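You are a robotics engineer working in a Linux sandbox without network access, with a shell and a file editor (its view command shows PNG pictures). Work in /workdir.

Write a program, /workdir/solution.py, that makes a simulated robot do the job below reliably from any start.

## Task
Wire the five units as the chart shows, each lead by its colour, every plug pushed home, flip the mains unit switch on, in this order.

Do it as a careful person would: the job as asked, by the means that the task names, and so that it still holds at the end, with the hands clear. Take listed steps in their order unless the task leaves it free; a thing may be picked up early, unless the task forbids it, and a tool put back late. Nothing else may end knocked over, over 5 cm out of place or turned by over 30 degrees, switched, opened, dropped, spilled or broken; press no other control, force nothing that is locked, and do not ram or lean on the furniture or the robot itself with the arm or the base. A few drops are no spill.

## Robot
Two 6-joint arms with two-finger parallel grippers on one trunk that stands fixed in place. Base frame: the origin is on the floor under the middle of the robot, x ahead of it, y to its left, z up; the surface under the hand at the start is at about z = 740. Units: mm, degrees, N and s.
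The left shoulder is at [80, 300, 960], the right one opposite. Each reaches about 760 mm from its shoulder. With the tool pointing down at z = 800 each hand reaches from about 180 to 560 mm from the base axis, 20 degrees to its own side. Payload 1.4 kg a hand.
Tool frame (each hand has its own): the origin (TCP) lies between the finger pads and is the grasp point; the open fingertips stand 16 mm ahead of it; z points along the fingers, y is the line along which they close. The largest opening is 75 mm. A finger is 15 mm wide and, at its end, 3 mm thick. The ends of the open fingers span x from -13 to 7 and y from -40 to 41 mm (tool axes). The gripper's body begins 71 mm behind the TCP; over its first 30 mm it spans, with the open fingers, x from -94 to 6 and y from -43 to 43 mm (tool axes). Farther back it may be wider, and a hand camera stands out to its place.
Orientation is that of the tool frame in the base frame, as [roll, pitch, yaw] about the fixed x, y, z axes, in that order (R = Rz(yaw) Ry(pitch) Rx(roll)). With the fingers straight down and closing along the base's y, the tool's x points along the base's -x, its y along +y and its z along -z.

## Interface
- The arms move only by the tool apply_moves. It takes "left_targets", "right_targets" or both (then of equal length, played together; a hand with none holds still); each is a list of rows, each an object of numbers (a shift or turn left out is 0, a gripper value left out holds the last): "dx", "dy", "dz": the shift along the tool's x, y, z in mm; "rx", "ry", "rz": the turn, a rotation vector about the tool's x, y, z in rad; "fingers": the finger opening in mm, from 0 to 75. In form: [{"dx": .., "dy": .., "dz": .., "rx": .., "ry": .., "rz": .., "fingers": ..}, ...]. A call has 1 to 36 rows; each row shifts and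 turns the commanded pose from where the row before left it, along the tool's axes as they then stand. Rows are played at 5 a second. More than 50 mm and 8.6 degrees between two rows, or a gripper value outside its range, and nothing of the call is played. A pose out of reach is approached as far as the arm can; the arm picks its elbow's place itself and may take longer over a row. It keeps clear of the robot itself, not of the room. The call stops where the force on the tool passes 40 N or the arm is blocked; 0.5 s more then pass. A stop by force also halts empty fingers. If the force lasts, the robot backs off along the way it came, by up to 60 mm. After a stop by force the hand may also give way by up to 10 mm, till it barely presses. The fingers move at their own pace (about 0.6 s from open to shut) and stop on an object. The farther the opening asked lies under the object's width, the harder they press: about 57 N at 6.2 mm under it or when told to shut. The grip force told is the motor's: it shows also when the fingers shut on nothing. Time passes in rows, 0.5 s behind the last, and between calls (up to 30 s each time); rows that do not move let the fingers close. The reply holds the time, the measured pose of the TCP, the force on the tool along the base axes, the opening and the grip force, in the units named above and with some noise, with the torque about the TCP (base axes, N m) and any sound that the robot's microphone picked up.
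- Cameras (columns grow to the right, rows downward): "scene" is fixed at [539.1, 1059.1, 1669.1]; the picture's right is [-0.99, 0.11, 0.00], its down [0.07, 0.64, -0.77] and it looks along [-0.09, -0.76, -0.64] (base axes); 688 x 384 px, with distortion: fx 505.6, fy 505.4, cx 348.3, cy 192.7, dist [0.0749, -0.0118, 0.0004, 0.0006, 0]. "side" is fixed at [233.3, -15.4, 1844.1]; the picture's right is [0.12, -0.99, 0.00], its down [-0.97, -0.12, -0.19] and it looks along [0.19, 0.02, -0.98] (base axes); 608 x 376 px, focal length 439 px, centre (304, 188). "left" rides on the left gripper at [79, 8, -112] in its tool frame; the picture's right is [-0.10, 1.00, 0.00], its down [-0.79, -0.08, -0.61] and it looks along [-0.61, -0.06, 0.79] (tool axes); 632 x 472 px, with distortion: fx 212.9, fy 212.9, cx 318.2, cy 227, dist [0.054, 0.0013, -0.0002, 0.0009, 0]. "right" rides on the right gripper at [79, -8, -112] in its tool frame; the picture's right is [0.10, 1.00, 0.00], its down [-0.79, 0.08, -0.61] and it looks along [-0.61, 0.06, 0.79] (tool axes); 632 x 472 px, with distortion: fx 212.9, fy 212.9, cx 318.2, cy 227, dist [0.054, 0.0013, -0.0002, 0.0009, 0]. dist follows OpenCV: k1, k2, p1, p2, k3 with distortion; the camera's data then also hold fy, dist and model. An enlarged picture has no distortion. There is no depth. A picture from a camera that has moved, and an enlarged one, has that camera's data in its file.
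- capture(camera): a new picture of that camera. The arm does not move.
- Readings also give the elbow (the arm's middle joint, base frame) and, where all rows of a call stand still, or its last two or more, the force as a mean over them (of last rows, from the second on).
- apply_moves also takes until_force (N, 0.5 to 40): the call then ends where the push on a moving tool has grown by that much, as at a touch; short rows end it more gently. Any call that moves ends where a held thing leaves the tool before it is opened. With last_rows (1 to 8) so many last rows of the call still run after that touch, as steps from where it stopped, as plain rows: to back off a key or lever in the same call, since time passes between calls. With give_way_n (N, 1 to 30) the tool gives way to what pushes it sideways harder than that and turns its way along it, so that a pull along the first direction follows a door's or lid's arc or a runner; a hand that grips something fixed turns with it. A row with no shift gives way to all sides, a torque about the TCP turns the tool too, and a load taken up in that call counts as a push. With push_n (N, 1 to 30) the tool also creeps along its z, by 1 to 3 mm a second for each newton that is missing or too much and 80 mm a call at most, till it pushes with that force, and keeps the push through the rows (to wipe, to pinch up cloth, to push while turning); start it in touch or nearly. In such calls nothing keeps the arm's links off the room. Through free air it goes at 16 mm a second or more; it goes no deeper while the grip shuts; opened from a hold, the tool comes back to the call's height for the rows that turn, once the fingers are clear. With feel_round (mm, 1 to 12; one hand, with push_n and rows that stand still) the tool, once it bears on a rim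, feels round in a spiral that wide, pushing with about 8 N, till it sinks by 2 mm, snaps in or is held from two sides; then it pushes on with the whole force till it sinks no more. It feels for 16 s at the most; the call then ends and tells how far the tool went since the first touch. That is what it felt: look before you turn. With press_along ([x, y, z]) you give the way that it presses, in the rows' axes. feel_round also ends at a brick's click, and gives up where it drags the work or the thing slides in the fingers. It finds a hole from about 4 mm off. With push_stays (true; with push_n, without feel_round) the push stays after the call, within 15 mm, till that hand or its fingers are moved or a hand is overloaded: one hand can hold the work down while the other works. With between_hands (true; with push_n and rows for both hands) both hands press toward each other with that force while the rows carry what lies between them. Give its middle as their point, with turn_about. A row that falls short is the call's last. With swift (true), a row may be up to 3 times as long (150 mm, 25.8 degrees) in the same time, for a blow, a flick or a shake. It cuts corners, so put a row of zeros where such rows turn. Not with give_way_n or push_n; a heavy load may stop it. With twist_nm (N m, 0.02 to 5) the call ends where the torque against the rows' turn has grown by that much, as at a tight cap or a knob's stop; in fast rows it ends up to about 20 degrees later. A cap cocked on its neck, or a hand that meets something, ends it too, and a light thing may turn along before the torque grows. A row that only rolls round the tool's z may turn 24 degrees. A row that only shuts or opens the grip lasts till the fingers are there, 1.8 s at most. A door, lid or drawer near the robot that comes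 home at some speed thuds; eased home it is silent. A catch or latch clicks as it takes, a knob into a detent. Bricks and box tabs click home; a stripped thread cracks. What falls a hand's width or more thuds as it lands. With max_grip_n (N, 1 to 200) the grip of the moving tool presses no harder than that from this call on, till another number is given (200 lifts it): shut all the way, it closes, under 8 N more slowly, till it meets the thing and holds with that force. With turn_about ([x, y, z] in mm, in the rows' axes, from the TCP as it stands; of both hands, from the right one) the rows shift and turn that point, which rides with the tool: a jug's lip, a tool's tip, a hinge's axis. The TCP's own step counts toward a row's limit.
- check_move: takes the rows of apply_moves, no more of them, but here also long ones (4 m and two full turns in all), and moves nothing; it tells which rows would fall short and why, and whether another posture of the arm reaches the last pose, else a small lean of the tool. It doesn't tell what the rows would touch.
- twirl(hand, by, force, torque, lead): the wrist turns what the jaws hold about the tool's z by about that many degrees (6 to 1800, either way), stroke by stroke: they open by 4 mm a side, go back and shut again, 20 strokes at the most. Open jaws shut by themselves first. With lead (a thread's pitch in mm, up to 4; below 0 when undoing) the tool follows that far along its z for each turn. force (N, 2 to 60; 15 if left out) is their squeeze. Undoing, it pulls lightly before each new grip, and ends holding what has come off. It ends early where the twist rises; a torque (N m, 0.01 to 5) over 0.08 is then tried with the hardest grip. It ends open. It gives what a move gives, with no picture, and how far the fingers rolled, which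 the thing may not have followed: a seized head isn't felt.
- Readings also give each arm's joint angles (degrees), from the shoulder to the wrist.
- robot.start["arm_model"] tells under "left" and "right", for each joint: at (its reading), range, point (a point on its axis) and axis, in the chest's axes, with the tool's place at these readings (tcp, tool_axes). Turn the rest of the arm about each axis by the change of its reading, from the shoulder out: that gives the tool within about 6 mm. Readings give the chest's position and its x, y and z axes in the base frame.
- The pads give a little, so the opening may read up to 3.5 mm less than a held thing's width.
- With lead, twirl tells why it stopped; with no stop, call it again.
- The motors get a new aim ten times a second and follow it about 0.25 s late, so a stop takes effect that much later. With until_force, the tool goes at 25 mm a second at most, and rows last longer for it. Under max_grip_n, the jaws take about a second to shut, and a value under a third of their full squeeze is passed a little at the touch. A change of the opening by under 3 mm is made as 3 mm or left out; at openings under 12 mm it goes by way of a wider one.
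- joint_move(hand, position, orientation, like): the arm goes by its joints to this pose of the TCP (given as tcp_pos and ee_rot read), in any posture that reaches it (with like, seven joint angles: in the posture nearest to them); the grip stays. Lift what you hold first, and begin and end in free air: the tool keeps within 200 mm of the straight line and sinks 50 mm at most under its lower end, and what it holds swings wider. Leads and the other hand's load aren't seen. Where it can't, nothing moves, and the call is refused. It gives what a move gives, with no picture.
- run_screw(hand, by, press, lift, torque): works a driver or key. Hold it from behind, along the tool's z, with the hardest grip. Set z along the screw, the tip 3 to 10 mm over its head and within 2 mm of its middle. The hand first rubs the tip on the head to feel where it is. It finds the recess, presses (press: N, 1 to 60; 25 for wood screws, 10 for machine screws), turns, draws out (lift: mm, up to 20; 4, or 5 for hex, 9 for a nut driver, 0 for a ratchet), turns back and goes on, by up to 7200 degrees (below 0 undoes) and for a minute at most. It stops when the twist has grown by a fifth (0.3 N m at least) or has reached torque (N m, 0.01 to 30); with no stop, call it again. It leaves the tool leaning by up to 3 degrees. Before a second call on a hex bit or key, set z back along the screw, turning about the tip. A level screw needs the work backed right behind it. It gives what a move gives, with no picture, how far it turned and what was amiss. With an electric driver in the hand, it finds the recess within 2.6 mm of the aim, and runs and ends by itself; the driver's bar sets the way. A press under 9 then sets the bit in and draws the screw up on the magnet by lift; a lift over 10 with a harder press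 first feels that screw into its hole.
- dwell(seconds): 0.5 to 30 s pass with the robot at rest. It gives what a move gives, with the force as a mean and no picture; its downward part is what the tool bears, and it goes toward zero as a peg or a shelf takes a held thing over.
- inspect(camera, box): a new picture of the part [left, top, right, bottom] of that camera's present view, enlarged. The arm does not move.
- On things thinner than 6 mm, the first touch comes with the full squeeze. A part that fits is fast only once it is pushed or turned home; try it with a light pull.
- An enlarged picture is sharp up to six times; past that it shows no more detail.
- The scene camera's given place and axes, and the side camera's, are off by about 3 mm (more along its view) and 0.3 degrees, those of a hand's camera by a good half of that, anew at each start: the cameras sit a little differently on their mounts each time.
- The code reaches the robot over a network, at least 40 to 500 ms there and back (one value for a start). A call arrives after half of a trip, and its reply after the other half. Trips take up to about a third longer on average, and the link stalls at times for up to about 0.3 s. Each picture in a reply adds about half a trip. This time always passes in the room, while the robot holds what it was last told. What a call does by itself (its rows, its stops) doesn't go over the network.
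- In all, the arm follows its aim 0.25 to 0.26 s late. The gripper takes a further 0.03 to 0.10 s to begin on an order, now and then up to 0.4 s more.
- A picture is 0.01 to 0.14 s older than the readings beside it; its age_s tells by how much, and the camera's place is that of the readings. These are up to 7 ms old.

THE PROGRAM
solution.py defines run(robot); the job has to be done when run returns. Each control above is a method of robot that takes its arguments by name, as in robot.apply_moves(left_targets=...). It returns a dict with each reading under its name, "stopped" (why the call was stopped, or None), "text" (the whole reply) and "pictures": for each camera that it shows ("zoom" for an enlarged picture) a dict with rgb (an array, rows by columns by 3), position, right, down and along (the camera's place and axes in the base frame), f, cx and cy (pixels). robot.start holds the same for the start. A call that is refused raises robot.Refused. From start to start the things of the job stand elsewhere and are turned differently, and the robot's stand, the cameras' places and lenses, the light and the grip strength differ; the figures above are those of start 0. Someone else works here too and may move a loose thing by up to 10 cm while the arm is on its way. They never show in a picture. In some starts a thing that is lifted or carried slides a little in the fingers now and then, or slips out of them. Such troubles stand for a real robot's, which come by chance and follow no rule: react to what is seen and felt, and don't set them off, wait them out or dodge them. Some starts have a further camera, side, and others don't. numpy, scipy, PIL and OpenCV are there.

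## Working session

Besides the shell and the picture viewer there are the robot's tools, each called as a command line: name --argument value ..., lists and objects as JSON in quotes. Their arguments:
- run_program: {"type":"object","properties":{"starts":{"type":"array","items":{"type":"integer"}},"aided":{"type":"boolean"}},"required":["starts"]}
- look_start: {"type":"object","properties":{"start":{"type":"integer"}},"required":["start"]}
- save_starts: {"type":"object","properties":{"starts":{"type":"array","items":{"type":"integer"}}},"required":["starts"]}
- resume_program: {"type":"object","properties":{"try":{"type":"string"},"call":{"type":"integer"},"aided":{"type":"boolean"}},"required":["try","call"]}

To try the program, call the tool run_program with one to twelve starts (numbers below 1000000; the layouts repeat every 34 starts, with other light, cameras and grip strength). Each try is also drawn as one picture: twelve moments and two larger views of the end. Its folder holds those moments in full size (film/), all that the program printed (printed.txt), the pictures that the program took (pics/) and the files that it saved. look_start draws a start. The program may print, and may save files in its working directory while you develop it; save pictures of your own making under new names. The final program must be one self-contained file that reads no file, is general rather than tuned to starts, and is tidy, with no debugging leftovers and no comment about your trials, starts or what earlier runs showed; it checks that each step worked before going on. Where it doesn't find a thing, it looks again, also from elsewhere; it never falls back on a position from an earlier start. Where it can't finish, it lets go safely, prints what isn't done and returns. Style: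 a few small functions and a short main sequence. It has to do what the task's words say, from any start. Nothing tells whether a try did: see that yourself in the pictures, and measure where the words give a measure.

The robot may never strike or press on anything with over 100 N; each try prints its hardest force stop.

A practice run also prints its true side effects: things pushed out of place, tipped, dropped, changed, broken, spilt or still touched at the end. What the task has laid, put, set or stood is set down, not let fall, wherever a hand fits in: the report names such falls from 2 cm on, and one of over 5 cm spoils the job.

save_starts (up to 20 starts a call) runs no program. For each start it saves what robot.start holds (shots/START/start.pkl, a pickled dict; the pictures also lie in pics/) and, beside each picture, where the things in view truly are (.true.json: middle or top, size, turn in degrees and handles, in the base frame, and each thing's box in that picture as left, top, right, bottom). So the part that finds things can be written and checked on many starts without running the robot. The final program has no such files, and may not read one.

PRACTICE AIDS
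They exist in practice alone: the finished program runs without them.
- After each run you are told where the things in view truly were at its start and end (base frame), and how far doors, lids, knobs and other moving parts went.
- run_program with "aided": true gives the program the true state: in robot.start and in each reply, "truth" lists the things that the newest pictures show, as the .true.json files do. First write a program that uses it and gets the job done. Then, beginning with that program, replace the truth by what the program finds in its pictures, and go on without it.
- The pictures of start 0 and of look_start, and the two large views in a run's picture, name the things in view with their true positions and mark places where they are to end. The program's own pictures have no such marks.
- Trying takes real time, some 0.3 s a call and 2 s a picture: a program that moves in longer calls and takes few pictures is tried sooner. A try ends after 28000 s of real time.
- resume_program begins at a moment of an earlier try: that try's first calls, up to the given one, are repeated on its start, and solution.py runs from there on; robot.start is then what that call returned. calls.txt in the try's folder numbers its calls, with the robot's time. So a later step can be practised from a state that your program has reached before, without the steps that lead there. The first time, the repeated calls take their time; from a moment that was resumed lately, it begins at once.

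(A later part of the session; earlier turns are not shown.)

```bash
cd /workdir && cat src/f_job.py
```

```text
# ---------------------------------------------------------------- looking over the table

# Places of a hand: x, y (to its own side), z, and how far it leans back.
LOOKOUTS = [(260, 210, 1017, 12), (330, 120, 980, 5), (250, 390, 1000, 8), (370, 260, 950, 0)]
PARK = (280, 390, 990, 10)


def station(arm, x, y, z, tilt):
    return shift(x, y * arm.side, z) @ turn(y=-tilt) @ frame(DOWN)


def look_over(arm, lookout):
    """The whole picture from a lookout, and its middle enlarged."""
    arm.travel(station(arm, *lookout))
    if arm.opening > 3:
        arm.grip(0)
    views = [arm.look(), arm.zoom(apply(arm.pose, (0, 0, 280)), 2)]
    arm.hide_in(*views)
    return views


def find_row(arms):
    """The row's pose, from where each hand's camera finds itself against the row."""
    for lookout in LOOKOUTS:
        sights = [look_over(arm, lookout) for arm in arms]
        guess = guess_row([views[0] for views in sights])
        fits = [sight_row(views, guess, doubt=20) for views in sights]
        note("row", [round(share, 2) for _, share in fits])
        if min(share for _, share in fits) > 0.75:
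            read = np.array([arm.pose[:2, 3] @ (1, 1j) for arm in arms])
            seen = np.array([(inv(row) @ arm.pose)[:2, 3] @ (1, 1j) for arm, (row, _) in zip(arms, fits)])
            yaw = np.angle((read[0] - read[1]) / (seen[0] - seen[1]))
            origin = read.mean() - seen.mean() * np.exp(1j * yaw)
            note("row", origin, np.degrees(yaw))
            return shift(origin.real, origin.imag, TABLE) @ turn(z=np.degrees(yaw))
    raise Trouble("the units were not found")


def map_side(bench, arm, lookout):
    """The colour maps of what one hand sees of the table from a lookout."""
    tag(arm, "survey", set(bench.filled), bench.row)
    views = look_over(arm, lookout)
    row, share = sight_row(views, bench.row, filled=bench.filled)
    for view in views:
        view.move(bench.row @ inv(row) if share > 0.65 else np.eye(4))
        for box in bench.boxes():
            view.hide(apply(bench.row, corners(*box.T)))
    return {colour: image * (MAP[..., 1] * arm.side > -110) for colour, image in colour_maps(views).items()}


def survey(bench, arms):
    """Note where the leads and their loose plugs lie now. While a plug is missing, look from other places too."""
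    found, bench.maps = {colour: [] for colour in CHART}, dict.fromkeys(CHART, 0)
    for lookout in LOOKOUTS:
        for arm in sorted(arms, key=lambda arm: arm.pose[1, 3] * arm.side):  # first the one that may be in the way
            maps = map_side(bench, arm, lookout)
            for colour, image in maps.items():
                bench.maps[colour] = np.maximum(bench.maps[colour], image * (MAP[..., 1] * arm.side >= 0))
                found[colour] += [bench.judge(colour, score, pose)
                                  for score, pose in plug_candidates(image, sum(maps.values()) - image)
                                  if pose[1, 3] * arm.side > -70]
        plugs = [(score, colour, pose) for colour in CHART
                 for score, pose in best_plugs(found[colour], len(bench.free(colour)))]
        if sum(score > 1.25 for score, _, _ in plugs) + len(bench.filled) == len(SOCKETS):
            break
    bench.loose = [(colour, pose) for score, colour, pose in plugs if score > 1.0]
    for colour, pose in bench.loose:  # a pin shines like a white lead
        ends = map_pixels(apply(pose, corners((SHOULDER + 6, SHOULDER + PIN[colour]), [0], [0]))).round().astype(int)
        cv2.line(bench.maps["white"], *ends.tolist(), 0, 9)
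    note_survey(bench, arms, found)


# ---------------------------------------------------------------- taking and laying down a plug

BLUE_WIDTH = 13.6  # a blue plug that the fingers find narrower lies on its side
COARSE, FINE = (1.5, 0.9, 0.55, 0.3), (0.5, 0.35, 0.25, 0.18)


def holds(arm, grip):
    least, most = (0.5, 11) if by_lead(grip) else (11.3, 15.5)
    return least < arm.opening < most and arm.squeeze > 15


def make_room(arms, arm, poses):
    """Take the other arm aside if this one is to come near the middle."""
    if min(apply(pose, point)[1] * arm.side for pose in poses for point in (arm.wrist, (0, 0, 0))) < 90:
        other = arms[arm is arms[0]]
        other.travel(station(other, *PARK))


def hover(arm, colour, plug, grip, height, doubt, least=0.6):
    """Bring the open hand over a lying plug. Gives the view from there and the plug's pose in it, or None."""
    tag(arm, "hover", colour, plug, grip)
    arm.settle(shift(z=height) @ plug @ grip, fingers=OPENING)
    view, seen, share = arm.zoom(plug[:3, 3], 4), None, 0.0
    for wide in doubt * np.array([1, 1.4, 1.8]):
        if share < 0.8:
            fit = sight_plug(view, colour, plug, (wide, wide, doubt / 2, 9, 3, doubt * 0.8), COARSE)
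            seen, share = max((seen, share), fit, key=lambda fit: fit[1]) if seen is not None else fit
    note("hover", round(share, 2), d6(gap(seen, plug)).round(1))
    return view, shift(*seen[:3, 3]) @ turn(z=heading(seen)) if share > least else None


def spot_plug(bench, step):
    """Make sure of a plug from close by. Gives its pose as the hand's camera sees it."""
    colour, plug, arm, grip = step.colour, step.plug, step.arm, step.grip
    view, seen = hover(arm, colour, shift(z=-5) @ plug, grip, 41, 10, 0.48 if bench.setbacks[colour] else 0.6)
    if step.tug:
        return plug @ shift(0, lead_aside(view, colour, shift(z=-5) @ plug), -5)
    if seen is None:
        bench.blanks.append((colour, plug))
        raise Trouble("no plug where one was seen")
    if lies_reversed(view, colour, seen):
        bench.turned.append((colour, shift(*plug[:3, 3]) @ turn(z=heading(seen) + 180)))
        raise Trouble("the plug lies the other way round")
    if by_lead(grip):
        return seen @ shift(y=lead_aside(view, colour, seen))
    _, nearer = hover(arm, colour, seen, grip, 21, 4)
    return seen if nearer is None else nearer


def comb(arm, way):
    """Slide the fingertips from where they touch the table along that way, so lightly that they can't dig in."""
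    start = shift(z=arm.pose[2, 3] + arm.sag[2] - 2 - arm.aim[2, 3]) @ arm.aim
    end = shift(*way) @ start
    arm.play(arm.shake(line(start, end, 3) + [end] * 3, 0.8, 0.8) + line(end, shift(z=-12) @ end, 4))


def take(bench, step):
    """Come down round a plug and grip it. Where other leads are in the way, come down behind it,
    comb them off it and draw it back out from under them."""
    plug, arm, grip = step.plug, step.arm, step.grip
    crowded = bench.clutter(apply(plug, PLUGPRINT)[None], step.colour)[0] > 0.03
    ways = (24, 42, 0) if crowded != bench.setbacks[step.colour] % 2 else (0, 24, 42)
    arm.travel(shift(z=110) @ plug @ grip)
    for behind in (0,) if by_lead(grip) else ways:
        if behind and not bench.fits(arm, np.array([plug @ shift(-behind) @ grip])).all():
            continue
        seen = spot_plug(bench, step)
        tag(arm, "take")
        stops = [shift(*arm.sag[:2], z) @ seen @ shift(-behind - 3) @ grip for z in (21, -9)]
        arm.play(through([arm.aim, *stops], 4))
        if behind:
            comb(arm, seen[:3, 0] * behind)
        if abs(grip[2, 1]) > 0.1:  # leaning fingers would leave the table as they close
            arm.play(arm.shake([shift(z=-4) @ arm.aim] * 8, 0.7, 0.3), 10 if by_lead(grip) else 19)
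        note("take", behind, d6(gap(arm.pose, seen @ grip)).round(1))
        arm.grip(0)
        note("width", arm.opening)
        if holds(arm, grip):
            if behind:
                arm.glide(shift(z=3) @ seen @ shift(-behind) @ grip, 4)
            return seen @ shift(-behind)
        arm.grip(OPENING)
        arm.glide(shift(z=45) @ arm.aim, 10)
    raise Trouble("the fingers did not close on the plug")


def sight_held(arm, colour, grip):
    """The pose, in the tool's frame, of a plug that has just been gripped, and how surely it is the one meant."""
    tag(arm, "held", colour, grip)
    expected = arm.pose @ inv(grip)
    view = arm.zoom(apply(expected, (15, 0, 0)), 4)
    plug, share = sight_plug(view, colour, expected, (3, 1.5, 2, 5, 3, 1.5), FINE)
    note("held", round(share, 2), d6(gap(inv(expected) @ plug, np.eye(4))).round(1))
    return inv(arm.pose) @ plug, share * (plug_colour(view, plug) == colour)


def follow(arm, grip, stops):
    """Take a plug through these poses, a stretch at a time. Gives False if the hand is held back on the way."""
    poses = through([arm.aim, *(pose @ grip for pose in stops)], 14)
    for first in range(0, len(poses), 5):
        arm.play(poses[first:first + 5])
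        if not holds(arm, grip):
            raise Trouble("the plug slipped out of the fingers")
        if arm.held_back(24):
            note("SNAG", (arm.aim - arm.pose)[:3, 3].round())
            ease(arm)
            return False
    return True


def carry(bench, arm, grip, start, end):
    """Carry a plug low over the table; if it catches in a lead's loop, lift it out of that."""
    tag(arm, "carry")
    low = bench.route(start, end)
    if not (follow(arm, grip, low)
            or follow(arm, grip, bench.route(arm.pose @ inv(grip), end, 2.5 * CARRY)[:3] + low[2:])):
        raise Trouble("the plug was held back on its way")


def let_go(arm, back=0):
    """Open the fingers and rise."""
    arm.grip(OPENING)
    if abs(arm.pose[2, 1]) > 0.7:  # one finger lies under what it held
        arm.glide(arm.aim @ shift(z=-35), 10)
    arm.glide(shift(-back, 0, 50) @ arm.aim, 12)
    arm.glide(shift(-back, 0, 55) @ arm.aim, 30)


def lay_down(bench, arm):
    """Put what the hand holds on the table, clear of the units."""
    tag(arm, "recover")
    ease(arm)
    if 0.5 < arm.opening < OPENING - 4:
        tips = apply(arm.pose, (0, 0, 16))
        back = np.clip(apply(inv(bench.row), tips)[0] + 110, 0, 110) if tips[2] > TABLE + 15 else 0
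        arm.glide(shift(-back) @ arm.aim, 8)
        arm.glide(shift(z=TABLE - 12 - tips[2]) @ arm.aim, 6)


# ---------------------------------------------------------------- plugging in

def sight_fit(bench, arm, colour, socket, mouth, held):
    """Look at the socket and at the plug in the hand. Gives the socket's mouth as seen, the plug in the tool's frame
    and the tool's pose at which the plug's tip just enters."""
    tag(arm, "fit", colour, socket, mouth, held)
    expected = arm.pose @ held
    whole, near = arm.look(), arm.zoom(apply(expected, (15, 0, 0)), 4)
    plug, plug_share = fit_edges([near], plug_shape(colour), expected, expected, (0.7, 0.5, 0.5, 3, 1, 0.5), (5, 3, 3))
    slid, slid_share = sight_plug(near, colour, expected, (3, 1, 2, 5, 5, 1), FINE)
    if slid_share > plug_share + 0.15:
        note("slid", plug_share, slid_share)
        plug, plug_share = slid, slid_share
    arm.hide_in(whole, near)
    for view in (whole, near):
        view.hide(apply(plug, corners((-40, SHOULDER), (-8, 8), (-8, 8))))
        view.hide(apply(plug, corners((0, SHOULDER + PIN[colour]), (-4, 4), (-4, 4))))
    mouth, share = sight_row([whole, near], mouth, (0, SOCKETS[socket], SOCKET_Z), bench.filled, doubt=5)
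    note_fit(bench, arm, colour, socket, mouth, held, plug, plug_share, share)
    if share < 0.5 or plug_share < 0.3:
        raise Trouble("the plug or its socket was not seen")
    held = inv(arm.pose) @ plug
    way = gap(before(mouth, colour, 0) @ inv(unrolled(held)), arm.pose)
    way[:3] = bench.row[:3, :3] @ mouth[:3, :3].T @ way[:3]
    return mouth, held, moved(arm.pose, way)


def press(arm, bases, point, axis, forces, rock=0, swift=False):
    """Push on a point of the tool with these forces in turn, rocking it by that torque (N mm) so that it can't jam."""
    torques = RANDOM.uniform(-1, 1, (len(bases), 3)) * (0.5, 1, 1) * rock
    torques[-1] = 0
    poses = [arm.pressing(base, point, axis * force, torque) for base, force, torque in zip(bases, forces, torques)]
    arm.play(arm.shake(poses[:-1], 0.9, 0.7) + poses[-1:], swift=swift)


def advance(arm, start, axis, force, give=0.25):
    """How far the tool has gone along the axis, without what the arm gives (mm for each N) under that force."""
    return (arm.pose - start)[:3, 3] @ axis - give * force * (not arm.stopped)


def feel_in(arm, entry, axis, tip, wide):
    """Rub the pin over its socket's mouth, then push. Gives whether it went in."""
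    def push(start, depth, force, heights):
        bases = [shift(*axis * depth) @ shift(z=height) @ start for height in heights]
        press(arm, bases, tip, axis, [force] * len(bases), 25 * (force - 3))
        note("  feel", force, round(advance(arm, entry, axis, force), 1), d6(gap(arm.pose, entry)).round(1), arm.force, arm.sounds)
        return advance(arm, entry, axis, force)

    tag(arm, "feel")
    touch = push(moved(entry, arm.sag), 0, 3, [0] * 9)
    off = (arm.pose - entry)[:3, 3] - (0, 0, 1.5)
    start = shift(*np.clip(axis * (off @ axis) - off, -6, 6) * 0.7) @ moved(entry, arm.sag)
    depth = push(start, touch, 3, np.interp(np.linspace(0, 4, 17), range(5), (0, -wide, 0, wide, 0)))
    depth = push(start, depth, 8, [0] * 7)
    if depth > min(touch + 0.7, 7):
        depth = push(start, depth, 13, [0] * 9)
    return "snap" in arm.sounds or depth > np.clip(touch + 1.8, 2.5, 7)


def push_home(arm, grip, entry, axis, tip):
    """Push a pin that has entered ever harder till it snaps home, then once more. Gives whether it snapped.

    The hard pushes are short, since the arm gives up where it is held far off its aim for long."""
    def push(depth, peak):
        rest = min(peak, 17)
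        forces = [rest] + [peak, peak, rest, rest] * 3
        press(arm, [shift(*axis * depth) @ moved(entry, arm.sag)] * len(forces), tip, axis, forces, 450, peak > 22)
        note("  push", peak, round(advance(arm, entry, axis, rest), 1), d6(gap(arm.pose, entry)).round(1), arm.force, arm.sounds, (arm.stopped or "")[25:60])
        return advance(arm, entry, axis, rest)

    tag(arm, "push")
    depth = advance(arm, entry, axis, 13)
    for peak in (16, 19, 22, 25, 28, 28, 31, 31, 34, 34, 34, 36):
        if "snap" in arm.sounds or depth < -1 or not holds(arm, grip):
            break
        depth = push(depth, peak)
    if "snap" in arm.sounds:
        push(depth, 21)
    ease(arm)
    return "snap" in arm.sounds


def ease(arm):
    """Stop pushing."""
    arm.play([arm.pose])
    arm.play([arm.pose])


def plug_in(bench, step, held):
    """Line the held plug up with its socket by sight and push it home."""
    colour, socket, arm, grip = step.colour, step.socket, step.arm, step.grip
    mouth, axis = shift(z=-5) @ bench.mouth(socket), bench.row[:3, 0]
    entry = before(mouth, colour, 0) @ inv(unrolled(held))
    arm.sag = np.zeros(6)
    arm.sounds.discard("snap")
    for first, aside, wide in ((22, 0, 3), (8, 1.5, 6), (8, -1.5, 6), (14, 0, 8)):
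        for distance in (first, 5, 5, 5):
            arm.settle(shift(*-axis * distance) @ entry)
            if arm.held_back(28) or not holds(arm, grip):
                raise Trouble("the plug was lost or held back before its socket")
            mouth, held, entry = sight_fit(bench, arm, colour, socket, mouth, held)
            if distance != first and abs((arm.pose - entry)[1, 3]) < 3.5:
                break
        tip, entry = apply(held, (SHOULDER + PIN[colour], 0, 0)), shift(y=aside) @ entry
        if feel_in(arm, entry, axis, tip, wide):
            home = push_home(arm, grip, entry, axis, tip)
            if home or advance(arm, entry, axis, 0) > 5:
                note("HOME" if home else "NO SNAP")
                bench.filled.add(socket)
                (bench.latched if home else bench.unsure).add(socket)
                return let_go(arm, 20)
        note("MISS")
        ease(arm)
    raise Trouble("the plug did not go in")


def sight_seated(bench, arm, colour, socket, grip):
    """Look down on a socket. Gives its mouth as seen, and the plug in it or None."""
    tag(arm, "seated", colour, socket)
    mouth, place = shift(z=-5) @ bench.mouth(socket), before(np.eye(4), colour, -0.7 * PIN[colour])
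    arm.settle(shift(z=36) @ mouth @ place @ grip, fingers=OPENING)
    whole, near = arm.look(), arm.zoom((mouth @ place)[:3, 3], 4)
    arm.hide_in(whole, near)
    mouth, share = sight_row([whole, near], mouth, (0, SOCKETS[socket], SOCKET_Z), bench.filled)
    if share < 0.5:
        raise Trouble("the socket was not seen")
    plug, share = sight_plug(near, colour, mouth @ place, (PIN[colour] / 2, 0.7, 0.7, 5, 3, 2), COARSE)
    note("seated", socket, round(share, 2), d6(gap(inv(mouth) @ plug @ shift(SHOULDER), np.eye(4))).round(1))
    return mouth, plug if share > 0.55 and norm((inv(mouth) @ plug)[1:3, 3]) < 6 else None


def push_again(bench, arm, grip, socket, mouth, plug):
    """Push a plug that stands out of its socket home with a fresh grip; if that keeps failing, draw it out."""
    colour, axis, goal = colour_of(socket), bench.row[:3, 0], shift(*plug[:3, 3]) @ frame(mouth[:3, :3]) @ grip
    arm.settle(shift(z=20) @ goal)
    arm.glide(moved(shift(z=-2) @ goal, arm.sag), 4)
    arm.grip(0)
    note("regrip", d6(gap(arm.pose, goal)).round(1), arm.opening)
    arm.sounds.discard("snap")
    if not holds(arm, grip):
        raise Trouble("the fingers did not close on the plug")
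    _, held, entry = sight_fit(bench, arm, colour, socket, mouth, sight_held(arm, colour, grip)[0])
    if push_home(arm, grip, entry, axis, apply(held, (SHOULDER + PIN[colour], 0, 0))):
        return bench.latched.add(socket)
    if bench.setbacks[socket] % 2:
        arm.play(arm.shake(line(arm.aim, shift(*-axis * 100) @ arm.aim, 4), 0.9, 0.9))
        ease(arm)
        note("DRAWN", round(advance(arm, entry, axis, 0), 1))
        if advance(arm, entry, axis, 0) < -3:
            lay_down(bench, arm)
    raise Trouble("the plug is not home")


def secure(bench, arms, socket, arm, grip):
    """Look at a plug that may not be home, and push it in if it stands out or has never snapped."""
    over = shift(z=100) @ before(bench.mouth(socket), colour_of(socket), 0) @ grip
    make_room(arms, arm, [over])
    arm.travel(over)
    mouth, plug = sight_seated(bench, arm, colour_of(socket), socket, grip)
    if plug is None or apply(inv(mouth) @ plug, (SHOULDER, 0, 0))[0] < -2:
        bench.latched.discard(socket)
    if plug is None:
        bench.filled.remove(socket)
    elif socket not in bench.latched:
        push_again(bench, arm, grip, socket, mouth, plug)
    bench.unsure.remove(socket)


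# ---------------------------------------------------------------- wiring

LIMIT = 45  # tries in all, for ten plugs


def handle(bench, arms, step):
    """Take a plug and put it into its socket or on the spot. Gives whether it went in."""
    colour, plug, socket, arm, grip, spot, _ = step
    end = before(bench.mouth(socket), colour, 25) if spot is None else spot
    note_step(step)
    make_room(arms, arm, [plug @ grip, end @ grip])
    seen = take(bench, step)
    if colour == "blue" and spot is None and arm.opening < BLUE_WIDTH:
        spot = plan_roll(bench, arms, step)
        note("ROLL", spot[:3, 3], d6(gap(spot, np.eye(4)))[3:])
        make_room(arms, arm, [spot @ grip])
    if spot is not None:
        carry(bench, arm, grip, seen, spot)
        arm.glide(shift(z=-14) @ spot @ grip, 6)
        let_go(arm)
        return False
    held, sure = sight_held(arm, colour, grip)
    if sure < (0.45 if bench.setbacks[colour] else 0.62):
        raise Trouble("the plug was not seen to lie well in the fingers")
    carry(bench, arm, grip, seen, end)
    plug_in(bench, step, held)
    return True


def try_plug(bench, arms, step):
    try:
        bench.moves[step.colour] = 0 if handle(bench, arms, step) else bench.moves[step.colour] + 1
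        bench.setbacks[step.colour] = 0
        bench.blanks.clear()
        bench.turned.clear()
    except Trouble as trouble:
        print(f"{step.colour} lead: {trouble}")
        bench.setbacks[step.colour] += 1
        lay_down(bench, step.arm)
        let_go(step.arm, 10)


def try_socket(bench, arms, socket):
    options = pushers(bench, arms, colour_of(socket), socket)
    arm, grip = options[bench.setbacks[socket] % len(options)]
    try:
        secure(bench, arms, socket, arm, grip)
    except Trouble as trouble:
        print(f"{socket} socket: {trouble}")
        bench.setbacks[socket] += 1
    let_go(arm, 20)


def wire(bench, arms):
    """Handle plug after plug, with a new look over the table before each. After a pop, check all that are in."""
    for _ in range(LIMIT):
        if any("pop" in arm.sounds for arm in arms):
            note("POP")
            bench.unsure |= bench.filled
        for arm in arms:
            arm.sounds.clear()
        if bench.unsure:
            try_socket(bench, arms, min(bench.unsure, key=lambda socket: (bench.setbacks[socket], SOCKETS[socket])))
        elif len(bench.filled) < len(SOCKETS):
            survey(bench, arms)
            step = next_step(bench, arms)
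            if step:
                try_plug(bench, arms, step)
            else:
                bench.blanks.clear()
    missing = sorted(set(SOCKETS) - bench.filled | bench.unsure)
    if missing:
        raise Trouble(f"no plug is home in {', '.join(missing)}, and the switch is left off")


# ---------------------------------------------------------------- the switch

KNOB, THROW = (45.0, 0.0, 87.0), 9.0  # the middle of the knob's way in the row's frame; on is to the right


def sight_knob(bench, arm, height):
    """Look at the switch. Gives the middle of its way as the hand's camera sees it, and where along it the knob is."""
    tag(arm, "knob")
    middle = bench.row @ shift(*KNOB)
    arm.settle(shift(-45, 0, height) @ middle @ grasp(42), fingers=40)
    views = [arm.look(), arm.zoom(middle[:3, 3], 3)]
    arm.hide_in(*views)
    seen, share = sight_row(views, middle, KNOB, bench.filled)
    across = np.arange(-24.0, 25)
    points = apply(seen, corners([-7], across, (-3, 0, 3)))
    red = sample(likeness(views[1].rgb, "red"), views[1].project(points)[None]).reshape(-1, 3).mean(1)
    note("knob", round(share, 2), round(float(red.sum()), 1), round(red @ across / (red.sum() + 1e-6), 1), d6(gap(seen, middle)))
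    if share < 0.55 or red.sum() < 5:
        return None, None
    way = bench.row[:3, :3] @ seen[:3, :3].T @ (seen - arm.pose)[:3, 3]
    return frame(bench.row[:3, :3], arm.pose[:3, 3] + way), red @ across / red.sum()


def slide_knob(arm, start, axis, way):
    """Grip the knob at this pose of the tool and push it ever harder, till it has gone its way and stands."""
    arm.settle(shift(z=25) @ start)
    arm.glide(moved(shift(z=-3) @ start, arm.sag), 4)
    arm.grip(0)
    note("knob grip", d6(gap(arm.pose, start)), arm.opening)
    start, gone = arm.pose, [0, 0]
    for peak in (6, 10, 14, 18, 22, 26, 30) if 7 < arm.opening < 16 else ():
        forces = [min(peak, 17), *[peak] * 4, *[min(peak, 17)] * 2]
        press(arm, [shift(*axis * gone[-1]) @ start] * len(forces), (0, 0, 9), axis, forces)
        gone.append(advance(arm, start, axis, forces[-1], give=0.6))
        note("  slide", peak, round(gone[-1], 1), d6(gap(arm.pose, start)).round(1), arm.force, arm.stopped)
        if gone[-2] > way - 3 and gone[-1] - gone[-2] < 1.5:
            break
    ease(arm)
    arm.grip(40)
    arm.glide(shift(z=40) @ arm.aim, 12)


def switch_on(bench, arms):
    """Slide the knob over till it is seen at the end of its way."""
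    middle, grip = bench.row @ shift(*KNOB), grasp(42)
    arm = arms[int(middle[1, 3] < 0)]
    make_room(arms, arm, [middle @ grip])
    arm.travel(shift(-45, 0, 70) @ middle @ grip)
    for height in (35, 35, 45, 28, 55, 35):
        middle, place = sight_knob(bench, arm, height)
        if middle is not None and place < 1 - THROW:
            return
        if middle is not None:
            slide_knob(arm, middle @ shift(y=place) @ grip, -bench.row[:3, 1], place + THROW)
    raise Trouble("the switch was not seen to be on")


# ---------------------------------------------------------------- the job

def main(robot):
    arms = [Arm(robot, "left"), Arm(robot, "right")]
    try:
        bench = Bench(find_row(arms))
        wire(bench, arms)
        switch_on(bench, arms)
        print("All plugs are home and the switch is on.")
    except Trouble as trouble:
        print(f"Not done: {trouble}.")
    for arm in arms:
        arm.travel(station(arm, *PARK))
```

```bash
cd /workdir && cat src/e_plan.py
```

```text
# ---------------------------------------------------------------- planning

OPENING = 28.0
BY_LEAD = 42.0  # how far behind a plug its lead is gripped
CARRY = 39.0  # how far a plug is lifted
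LANE = 105.0  # how far before the units a plug is carried along them
REACH = {"yellow": 150, "green": 170, "white": 195, "red": 195, "blue": 270}  # slack between a lead's boots
# Places that should be free of other leads: where a plug is laid, round the fingertips, and round a plug to be taken.
FOOTPRINT = corners(np.arange(-30.0, 41, 5), np.arange(-20, 21, 4), [0])
FINGERPRINT = corners(np.arange(-12.0, 13, 3), np.arange(-18, 19, 3), [0])
PLUGPRINT = corners(np.arange(-12.0, 28, 3), np.arange(-18, 19, 3), [0])
# With a spot, the plug is only laid there. In a tug it is an imagined plug, just ahead of the stretch to be gripped.
Step = namedtuple("Step", "colour plug socket arm grip spot tug", defaults=[False])


def grasp(tilt, lean=0, flip=0, back=0):
    """The tool's pose in the frame of a lying plug: leaning back and aside, a fingertip's corner at the table."""
    height = 0.5 - RADIUS + 6 * abs(np.sin(np.radians(tilt))) + 13 * abs(np.sin(np.radians(lean)))
    place = shift(-1.5 - back, 0, height)
    return place @ turn(z=180 * flip) @ turn(x=lean) @ turn(y=-tilt) @ frame(DOWN) @ shift(z=-16)


# Grips with what speaks against each: those that can push a plug in, and those that can move it on the table.
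PUSH_GRIPS = [(grasp(40), 0), (grasp(46), 4), (grasp(34), 6)]
MOVE_GRIPS = [(grasp(tilt, lean, flip, back), abs(tilt - 20) / 8 + abs(lean) + 3 * flip + 1.5 * back)
              for tilt in (20, 40, 0, -18) for lean in (0, 14, -14, 28, -28)
              for flip in (0, 1) for back in (0, BY_LEAD)]


def by_lead(grip):
    """Whether this grip takes a plug by the lead behind it."""
    return apply(grip, (0, 0, 16))[0] < -SHOULDER


def hand_points():
    """Points on the fingers, the gripper's body, its camera and the wrist, in the tool's frame."""
    parts = [corners(np.linspace(-94, 6, 5), np.linspace(-43, 43, 5), (-71, -100)),
             corners((64, 94), (-22, 0, 22), (-100, -135)), corners((-76, -12), (-32, 32), (-140, -200))]
    for z in np.linspace(16, -64, 11):
        front = np.interp(z, (-48, -42, -31, 16), (-93, -72, -50, -6))
        outer = OPENING / 2 + np.interp(z, (-50, -8, 16), (25, 7, 3))
        parts.append(corners(np.linspace(front, 6, 6), (-outer, outer), [z]))
    return np.concatenate(parts)


HAND = hand_points()


class Bench:
    """What is known of the table: the row of units, the filled sockets and what lies about."""

    def __init__(self, row):
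        self.row, self.filled = row, set()
        self.unsure = set()  # filled sockets whose plug may not be home
        self.latched = set()  # sockets in which a plug was heard to snap home
        self.loose = []  # (colour, pose)
        self.blanks = []  # (colour, pose) where a close look showed no plug
        self.turned = []  # (colour, pose) where it showed one lying the other way round
        self.setbacks = Counter()  # failed tries in a row, for each lead and socket
        self.moves = Counter()  # how often a lead's plugs were laid elsewhere since one last went in
        self.maps = {}

    def free(self, colour):
        return sorted(set(CHART[colour]) - self.filled, key=SOCKETS.get)

    def judge(self, colour, score, pose):
        """A possible plug after what close looks showed there, and where the other end of its lead is seated."""
        def near(places):
            return [place for name, place in places if name == colour and apart(pose, place) < 15]
        for socket in self.filled & set(CHART[colour]):
            way = apart(pose, self.mouth(socket) @ shift(-25, 0, -33))
            score -= 0.4 * (way < 35) + (way > REACH[colour] + 110)  # its own lead hanging down, or too far for it
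        return score - 0.25 * len(near(self.blanks)), (near(self.turned) or [pose])[-1]

    def mouth(self, socket):
        return self.row @ shift(0, SOCKETS[socket], SOCKET_Z)

    def boxes(self):
        """What the hands keep off, in the row's frame: the units, what stands on them and the seated plugs."""
        tops = [[(12, y - 30, 0), (depth - 8, y + 30, top + 24)] for y, _, depth, top, _ in UNITS.values()]
        return np.array([*UNIT_BOXES, *tops, *seated_boxes(self.filled)])

    def clearance(self, poses):
        """For each pose of the tool, how far the hand stays off those boxes, the trunk, the side wall and the chart."""
        points, boxes = apply_all(inv(self.row) @ poses, HAND)[:, :, None], self.boxes()
        off_boxes = np.maximum(boxes[:, 0] - points, points - boxes[:, 1]).max(-1).min((1, 2))
        off_walls = np.minimum(points[..., 1] + 620, 125 - points[..., 0]).min((1, 2))
        return np.minimum.reduce([off_boxes, off_walls, apply_all(poses, HAND)[..., 0].min(1) - 175])

    def clutter(self, points, colour):
        """How much of these points is covered by leads of other colours."""
        return sample(sum(image for name, image in self.maps.items() if name != colour), map_pixels(points)).mean(-1)

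    def route(self, start, end, lift=CARRY):
        """The poses that a plug is carried through: up, out to the lane before the units, along it and in."""
        def lifted(pose, lane):
            back = max(0.0, (inv(self.row) @ pose)[0, 3] + LANE) if lane else 0.0
            return shift(*(-back * self.row[:2, 0]), TABLE + RADIUS + lift - pose[2, 3]) @ pose
        return [lifted(start, False), lifted(start, True), lifted(end, True), lifted(end, False)]

    def fits(self, arm, poses):
        """For each pose of the tool, whether the arm gets there with room to spare."""
        across = np.minimum(poses[:, 1, 3] * arm.side, apply_all(poses, arm.wrist[None])[:, 0, 1] * arm.side)
        good = (arm.leeway(poses) > 7) & (across > -190)
        if good.any():
            good[good] = self.clearance(poses[good]) > 5
        return good

    def passable(self, arm, grip, start, end):
        """Whether the arm can take a plug with this grip and carry it from start to end."""
        stops = [shift(z=110) @ start, start, *self.route(start, end), end]
        return self.fits(arm, np.array(through(stops, 25)) @ grip).all()


def colour_of(socket):
    return next(colour for colour, pair in CHART.items() if socket in pair)


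def before(mouth, colour, distance):
    """A plug's pose with its tip that far before a socket's mouth."""
    return mouth @ shift(-distance - PIN[colour] - SHOULDER)


def socket_for(bench, colour, plug):
    """The free socket for a plug, so that the two ends of its lead need not cross."""
    free = bench.free(colour)
    others = [pose for name, pose in bench.loose if name == colour and pose is not plug]
    divide = others[0][1, 3] if others else np.mean([bench.mouth(name)[1, 3] for name in free])
    return free[-1] if plug[1, 3] > divide else free[0]


def pushers(bench, arms, colour, socket):
    """The arms and grips that can push a plug into this socket, the best first."""
    mouth = bench.mouth(socket)
    poses = np.array([before(mouth, colour, distance) for distance in (70, -PIN[colour])])
    options = [(cost - arm.side * mouth[1, 3] / 20, arm, grip) for arm in arms for grip, cost in PUSH_GRIPS
               if arm.leeway(poses @ grip).min() > 7 and arm.side * mouth[1, 3] > -110]
    return [option[1:] for option in sorted(options, key=lambda option: option[0])]


def plan_direct(bench, arms, colour, plug, socket):
    """An arm and a grip that take the plug from where it lies to its socket, or None."""
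    end = before(bench.mouth(socket), colour, 25)
    for arm, grip in pushers(bench, arms, colour, socket):
        if bench.passable(arm, grip, plug, end):
            return arm, grip
    return None


def rate_spots(bench, arms, colour, plug, socket):
    """Spots that a plug could be laid on so that it is easier to plug in, and what speaks against each."""
    mouth = bench.mouth(socket)
    across = np.r_[mouth[1, 3] + np.arange(-240, 241, 40), plug[1, 3] + np.arange(-40, 41, 40)]
    places = corners(mouth[0, 3] - np.arange(85, 240, 30), across, np.arange(-120, 121, 20))
    spots = flat_poses(places) @ shift(z=RADIUS)
    cost = (norm(spots[:, :2, 3] - plug[:2, 3], axis=1) / 12 + norm(spots[:, :2, 3] - mouth[:2, 3], axis=1) / 10
            + abs(places[:, 2]) / 5 + 120 * bench.clutter(apply_all(spots, FOOTPRINT), colour))
    ready = np.zeros(len(spots), bool)
    for arm, grip in pushers(bench, arms, colour, socket):
        ready |= np.min([arm.leeway(spots @ turn(z=swing) @ grip) for swing in (-25, 25)], 0) > 7
    cost += 60 * ~ready
    for anchor in set(CHART[colour]) & bench.filled:
        boots = apply_all(spots, np.array([(-23.0, 0, 0)]))[:, 0]
        cost += 3 * np.maximum(0, norm(boots - apply(bench.mouth(anchor), (-36, 0, 0)), axis=1) - REACH[colour])
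    return spots, cost


def plan_move(bench, arms, colour, plug, socket, grips=MOVE_GRIPS):
    """An arm, a grip and a spot to lay the plug on, or None."""
    (spots, cost), options = rate_spots(bench, arms, colour, plug, socket), []
    for arm, (grip, dislike) in itertools.product(arms, grips):
        if bench.fits(arm, np.array([shift(z=z) @ plug @ grip for z in (0, 40, 110)])).all():
            good = np.flatnonzero(arm.leeway(spots @ grip) > 7)
            dislike += 120 * bench.clutter(apply(plug @ grip @ shift(z=16), FINGERPRINT)[None], colour)[0]
            dislike += RANDOM.uniform(0, 30 * (bench.setbacks[colour] + max(0, bench.moves[colour] - 1)))
            options += [(cost[k] + dislike, arm, grip, spots[k]) for k in good[np.argsort(cost[good])[:25]]]
    for _, arm, grip, spot in sorted(options, key=lambda option: option[0]):
        if bench.passable(arm, grip, plug, spot):
            return arm, grip, spot
    return None


def plan_roll(bench, arms, step):
    """A pose, out on the open table, in which the plug tips over onto its next face when it is let go."""
    spots, cost = rate_spots(bench, arms, step.colour, step.plug, step.socket)
    spots = spots @ shift(z=7) @ turn(y=16) @ turn(x=66 if bench.moves[step.colour] % 2 else -66)
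    good = np.flatnonzero(step.arm.leeway(spots @ step.grip) > 7)
    for spot in spots[good[np.argsort((cost + 0.5 * spots[:, 0, 3])[good])[:100]]]:
        if bench.passable(step.arm, step.grip, step.plug, spot):
            return spot
    raise Trouble("there is no room to roll the plug over")


def plan_tug(bench, arms, colour):
    """A step that draws a lead out by a stretch that is clear of other leads and not near a seated end, or None."""
    def doubt(pose):
        seated = [apart(pose, bench.mouth(socket) @ shift(-36)) for socket in set(CHART[colour]) & bench.filled]
        return 1000 * bench.clutter(apply(pose, FINGERPRINT)[None], colour)[0] - min(seated + [120])
    grips, socket = [option for option in MOVE_GRIPS if by_lead(option[0])], bench.free(colour)[0]
    for stretch in sorted(stretches(bench.maps[colour], 20), key=doubt)[:12]:
        plan = plan_move(bench, arms, colour, stretch @ shift(BY_LEAD), socket, grips)
        if plan:
            return Step(colour, stretch @ shift(BY_LEAD), socket, *plan, tug=True)
    return None


def buries(bench, colour):
    """How many loose plugs of other leads lie where this lead is going to hang."""
    right, left = sorted(SOCKETS[socket] for socket in CHART[colour])
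    places = [(inv(bench.row) @ pose)[:2, 3] for name, pose in bench.loose if name != colour]
    return sum(x > -160 and right - 15 < y < left + 15 for x, y in places)


def next_step(bench, arms):
    """The plug to handle next and how. So that leads don't tangle, one that lies under another waits for it;
    begun leads come first, then plugs that lie near the units and free of others. A lead whose plug is
    hidden, out of reach or keeps failing is drawn out."""
    options, crossed = [], crossed_leads(bench.maps, bench.loose)
    note("crossed", crossed) if crossed else None
    for colour, plug in bench.loose:
        socket = socket_for(bench, colour, plug)
        direct = plan_direct(bench, arms, colour, plug, socket) if bench.setbacks[colour] < 2 else None
        cost = (2500 * bench.clutter(apply(plug, PLUGPRINT)[None], colour)[0] - (inv(bench.row) @ plug)[0, 3]
                + 500 * (colour in crossed) + (-300 if len(bench.free(colour)) == 1 else 70 * buries(bench, colour))
                + 60 * (direct is None) + 100 * max(0, bench.setbacks[colour] - 1) + 20 * bench.moves[colour])
        options.append((cost, colour, plug, socket, direct))
    note("costs", [(colour[0], socket, round(cost)) for cost, colour, _, socket, _ in options])
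    for _, colour, plug, socket, direct in sorted(options, key=lambda option: option[0]):
        plan = (*direct, None) if direct else plan_move(bench, arms, colour, plug, socket)
        step = plan_tug(bench, arms, colour) if not plan or bench.setbacks[colour] % 4 == 3 else None
        if step or plan:
            return step or Step(colour, plug, socket, *plan)
    unfinished = sorted(filter(bench.free, CHART), key=lambda colour: bench.moves[colour] + bench.setbacks[colour])
    return next(filter(None, (plan_tug(bench, arms, colour) for colour in unfinished)), None)
```

```bash
cd /workdir && cat w/sv.py; ls runs/030_start116/pics | head -12; cat runs/030_start116/pics/003_left.json 2>/dev/null | head -40; ls runs/030_start116/film
```

```text
from dv import *
# sv.py run,idx.. : the table from above at the surveys that end before these calls
ims=[]; G=np.stack(np.broadcast_arrays(*np.ogrid[570:240:-1.3,400:-400:-1.3],TABLE+12),-1)
for a in sys.argv[1:]:
  run,*idx=a.split(','); L=loadlog(run); V=[v for v in views(L) if v.tag[:1]==('survey',)]
  for i in map(int,idx):
    k=min(range(0,len(V),4),key=lambda k:abs(V[k+3].i-i)); im=np.zeros(G.shape,np.uint8)
    for pair in(V[k:k+2],V[k+2:k+4]):
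        _,filled,row=pair[0].tag; [mask(v) for v in pair]; r,sh=sight_row(pair,row,filled=filled)
        for v in pair:
            v.move(row@inv(r)); v.hidden[:]=0; px=v.project(G); ok=v.shows(px)&(G[...,1]*(1 if v.hand=='left' else -1)>=0); im[ok]=sample(v.rgb,px)[ok]
    im=(255*(im[...,::-1]/255)**.7).astype(np.uint8); cv2.putText(im,f'{run} {V[k+3].i}',(3,248),0,.5,(0,255,255),1,cv2.LINE_AA); ims.append(im)
cv2.imwrite('w/m.png',mont(ims,2))
000_left.json
000_left.png
000_right.json
000_right.png
000_scene.json
000_scene.png
000_side.json
000_side.png
003_left.json
003_left.png
004_zoom.json
004_zoom.png
{"position": [162.2, 217.8, 1110.2], "right": [0.1005, 0.9949, 0.0097], "down": [0.64, -0.0721, 0.765], "along": [0.7618, -0.0706, -0.6439], "f": 212.9, "cx": 318.2, "cy": 227.0, "fy": 212.9, "dist": [0.054, 0.0013, -0.0002, 0.0009, 0], "model": "radial", "age_s": 0.052}00_0s.png
01_41s.png
02_100s.png
03_149s.png
04_209s.png
05_333s.png
06_468s.png
07_729s.png
08_851s.png
09_996s.png
10_1227s.png
11_1407s.png
```

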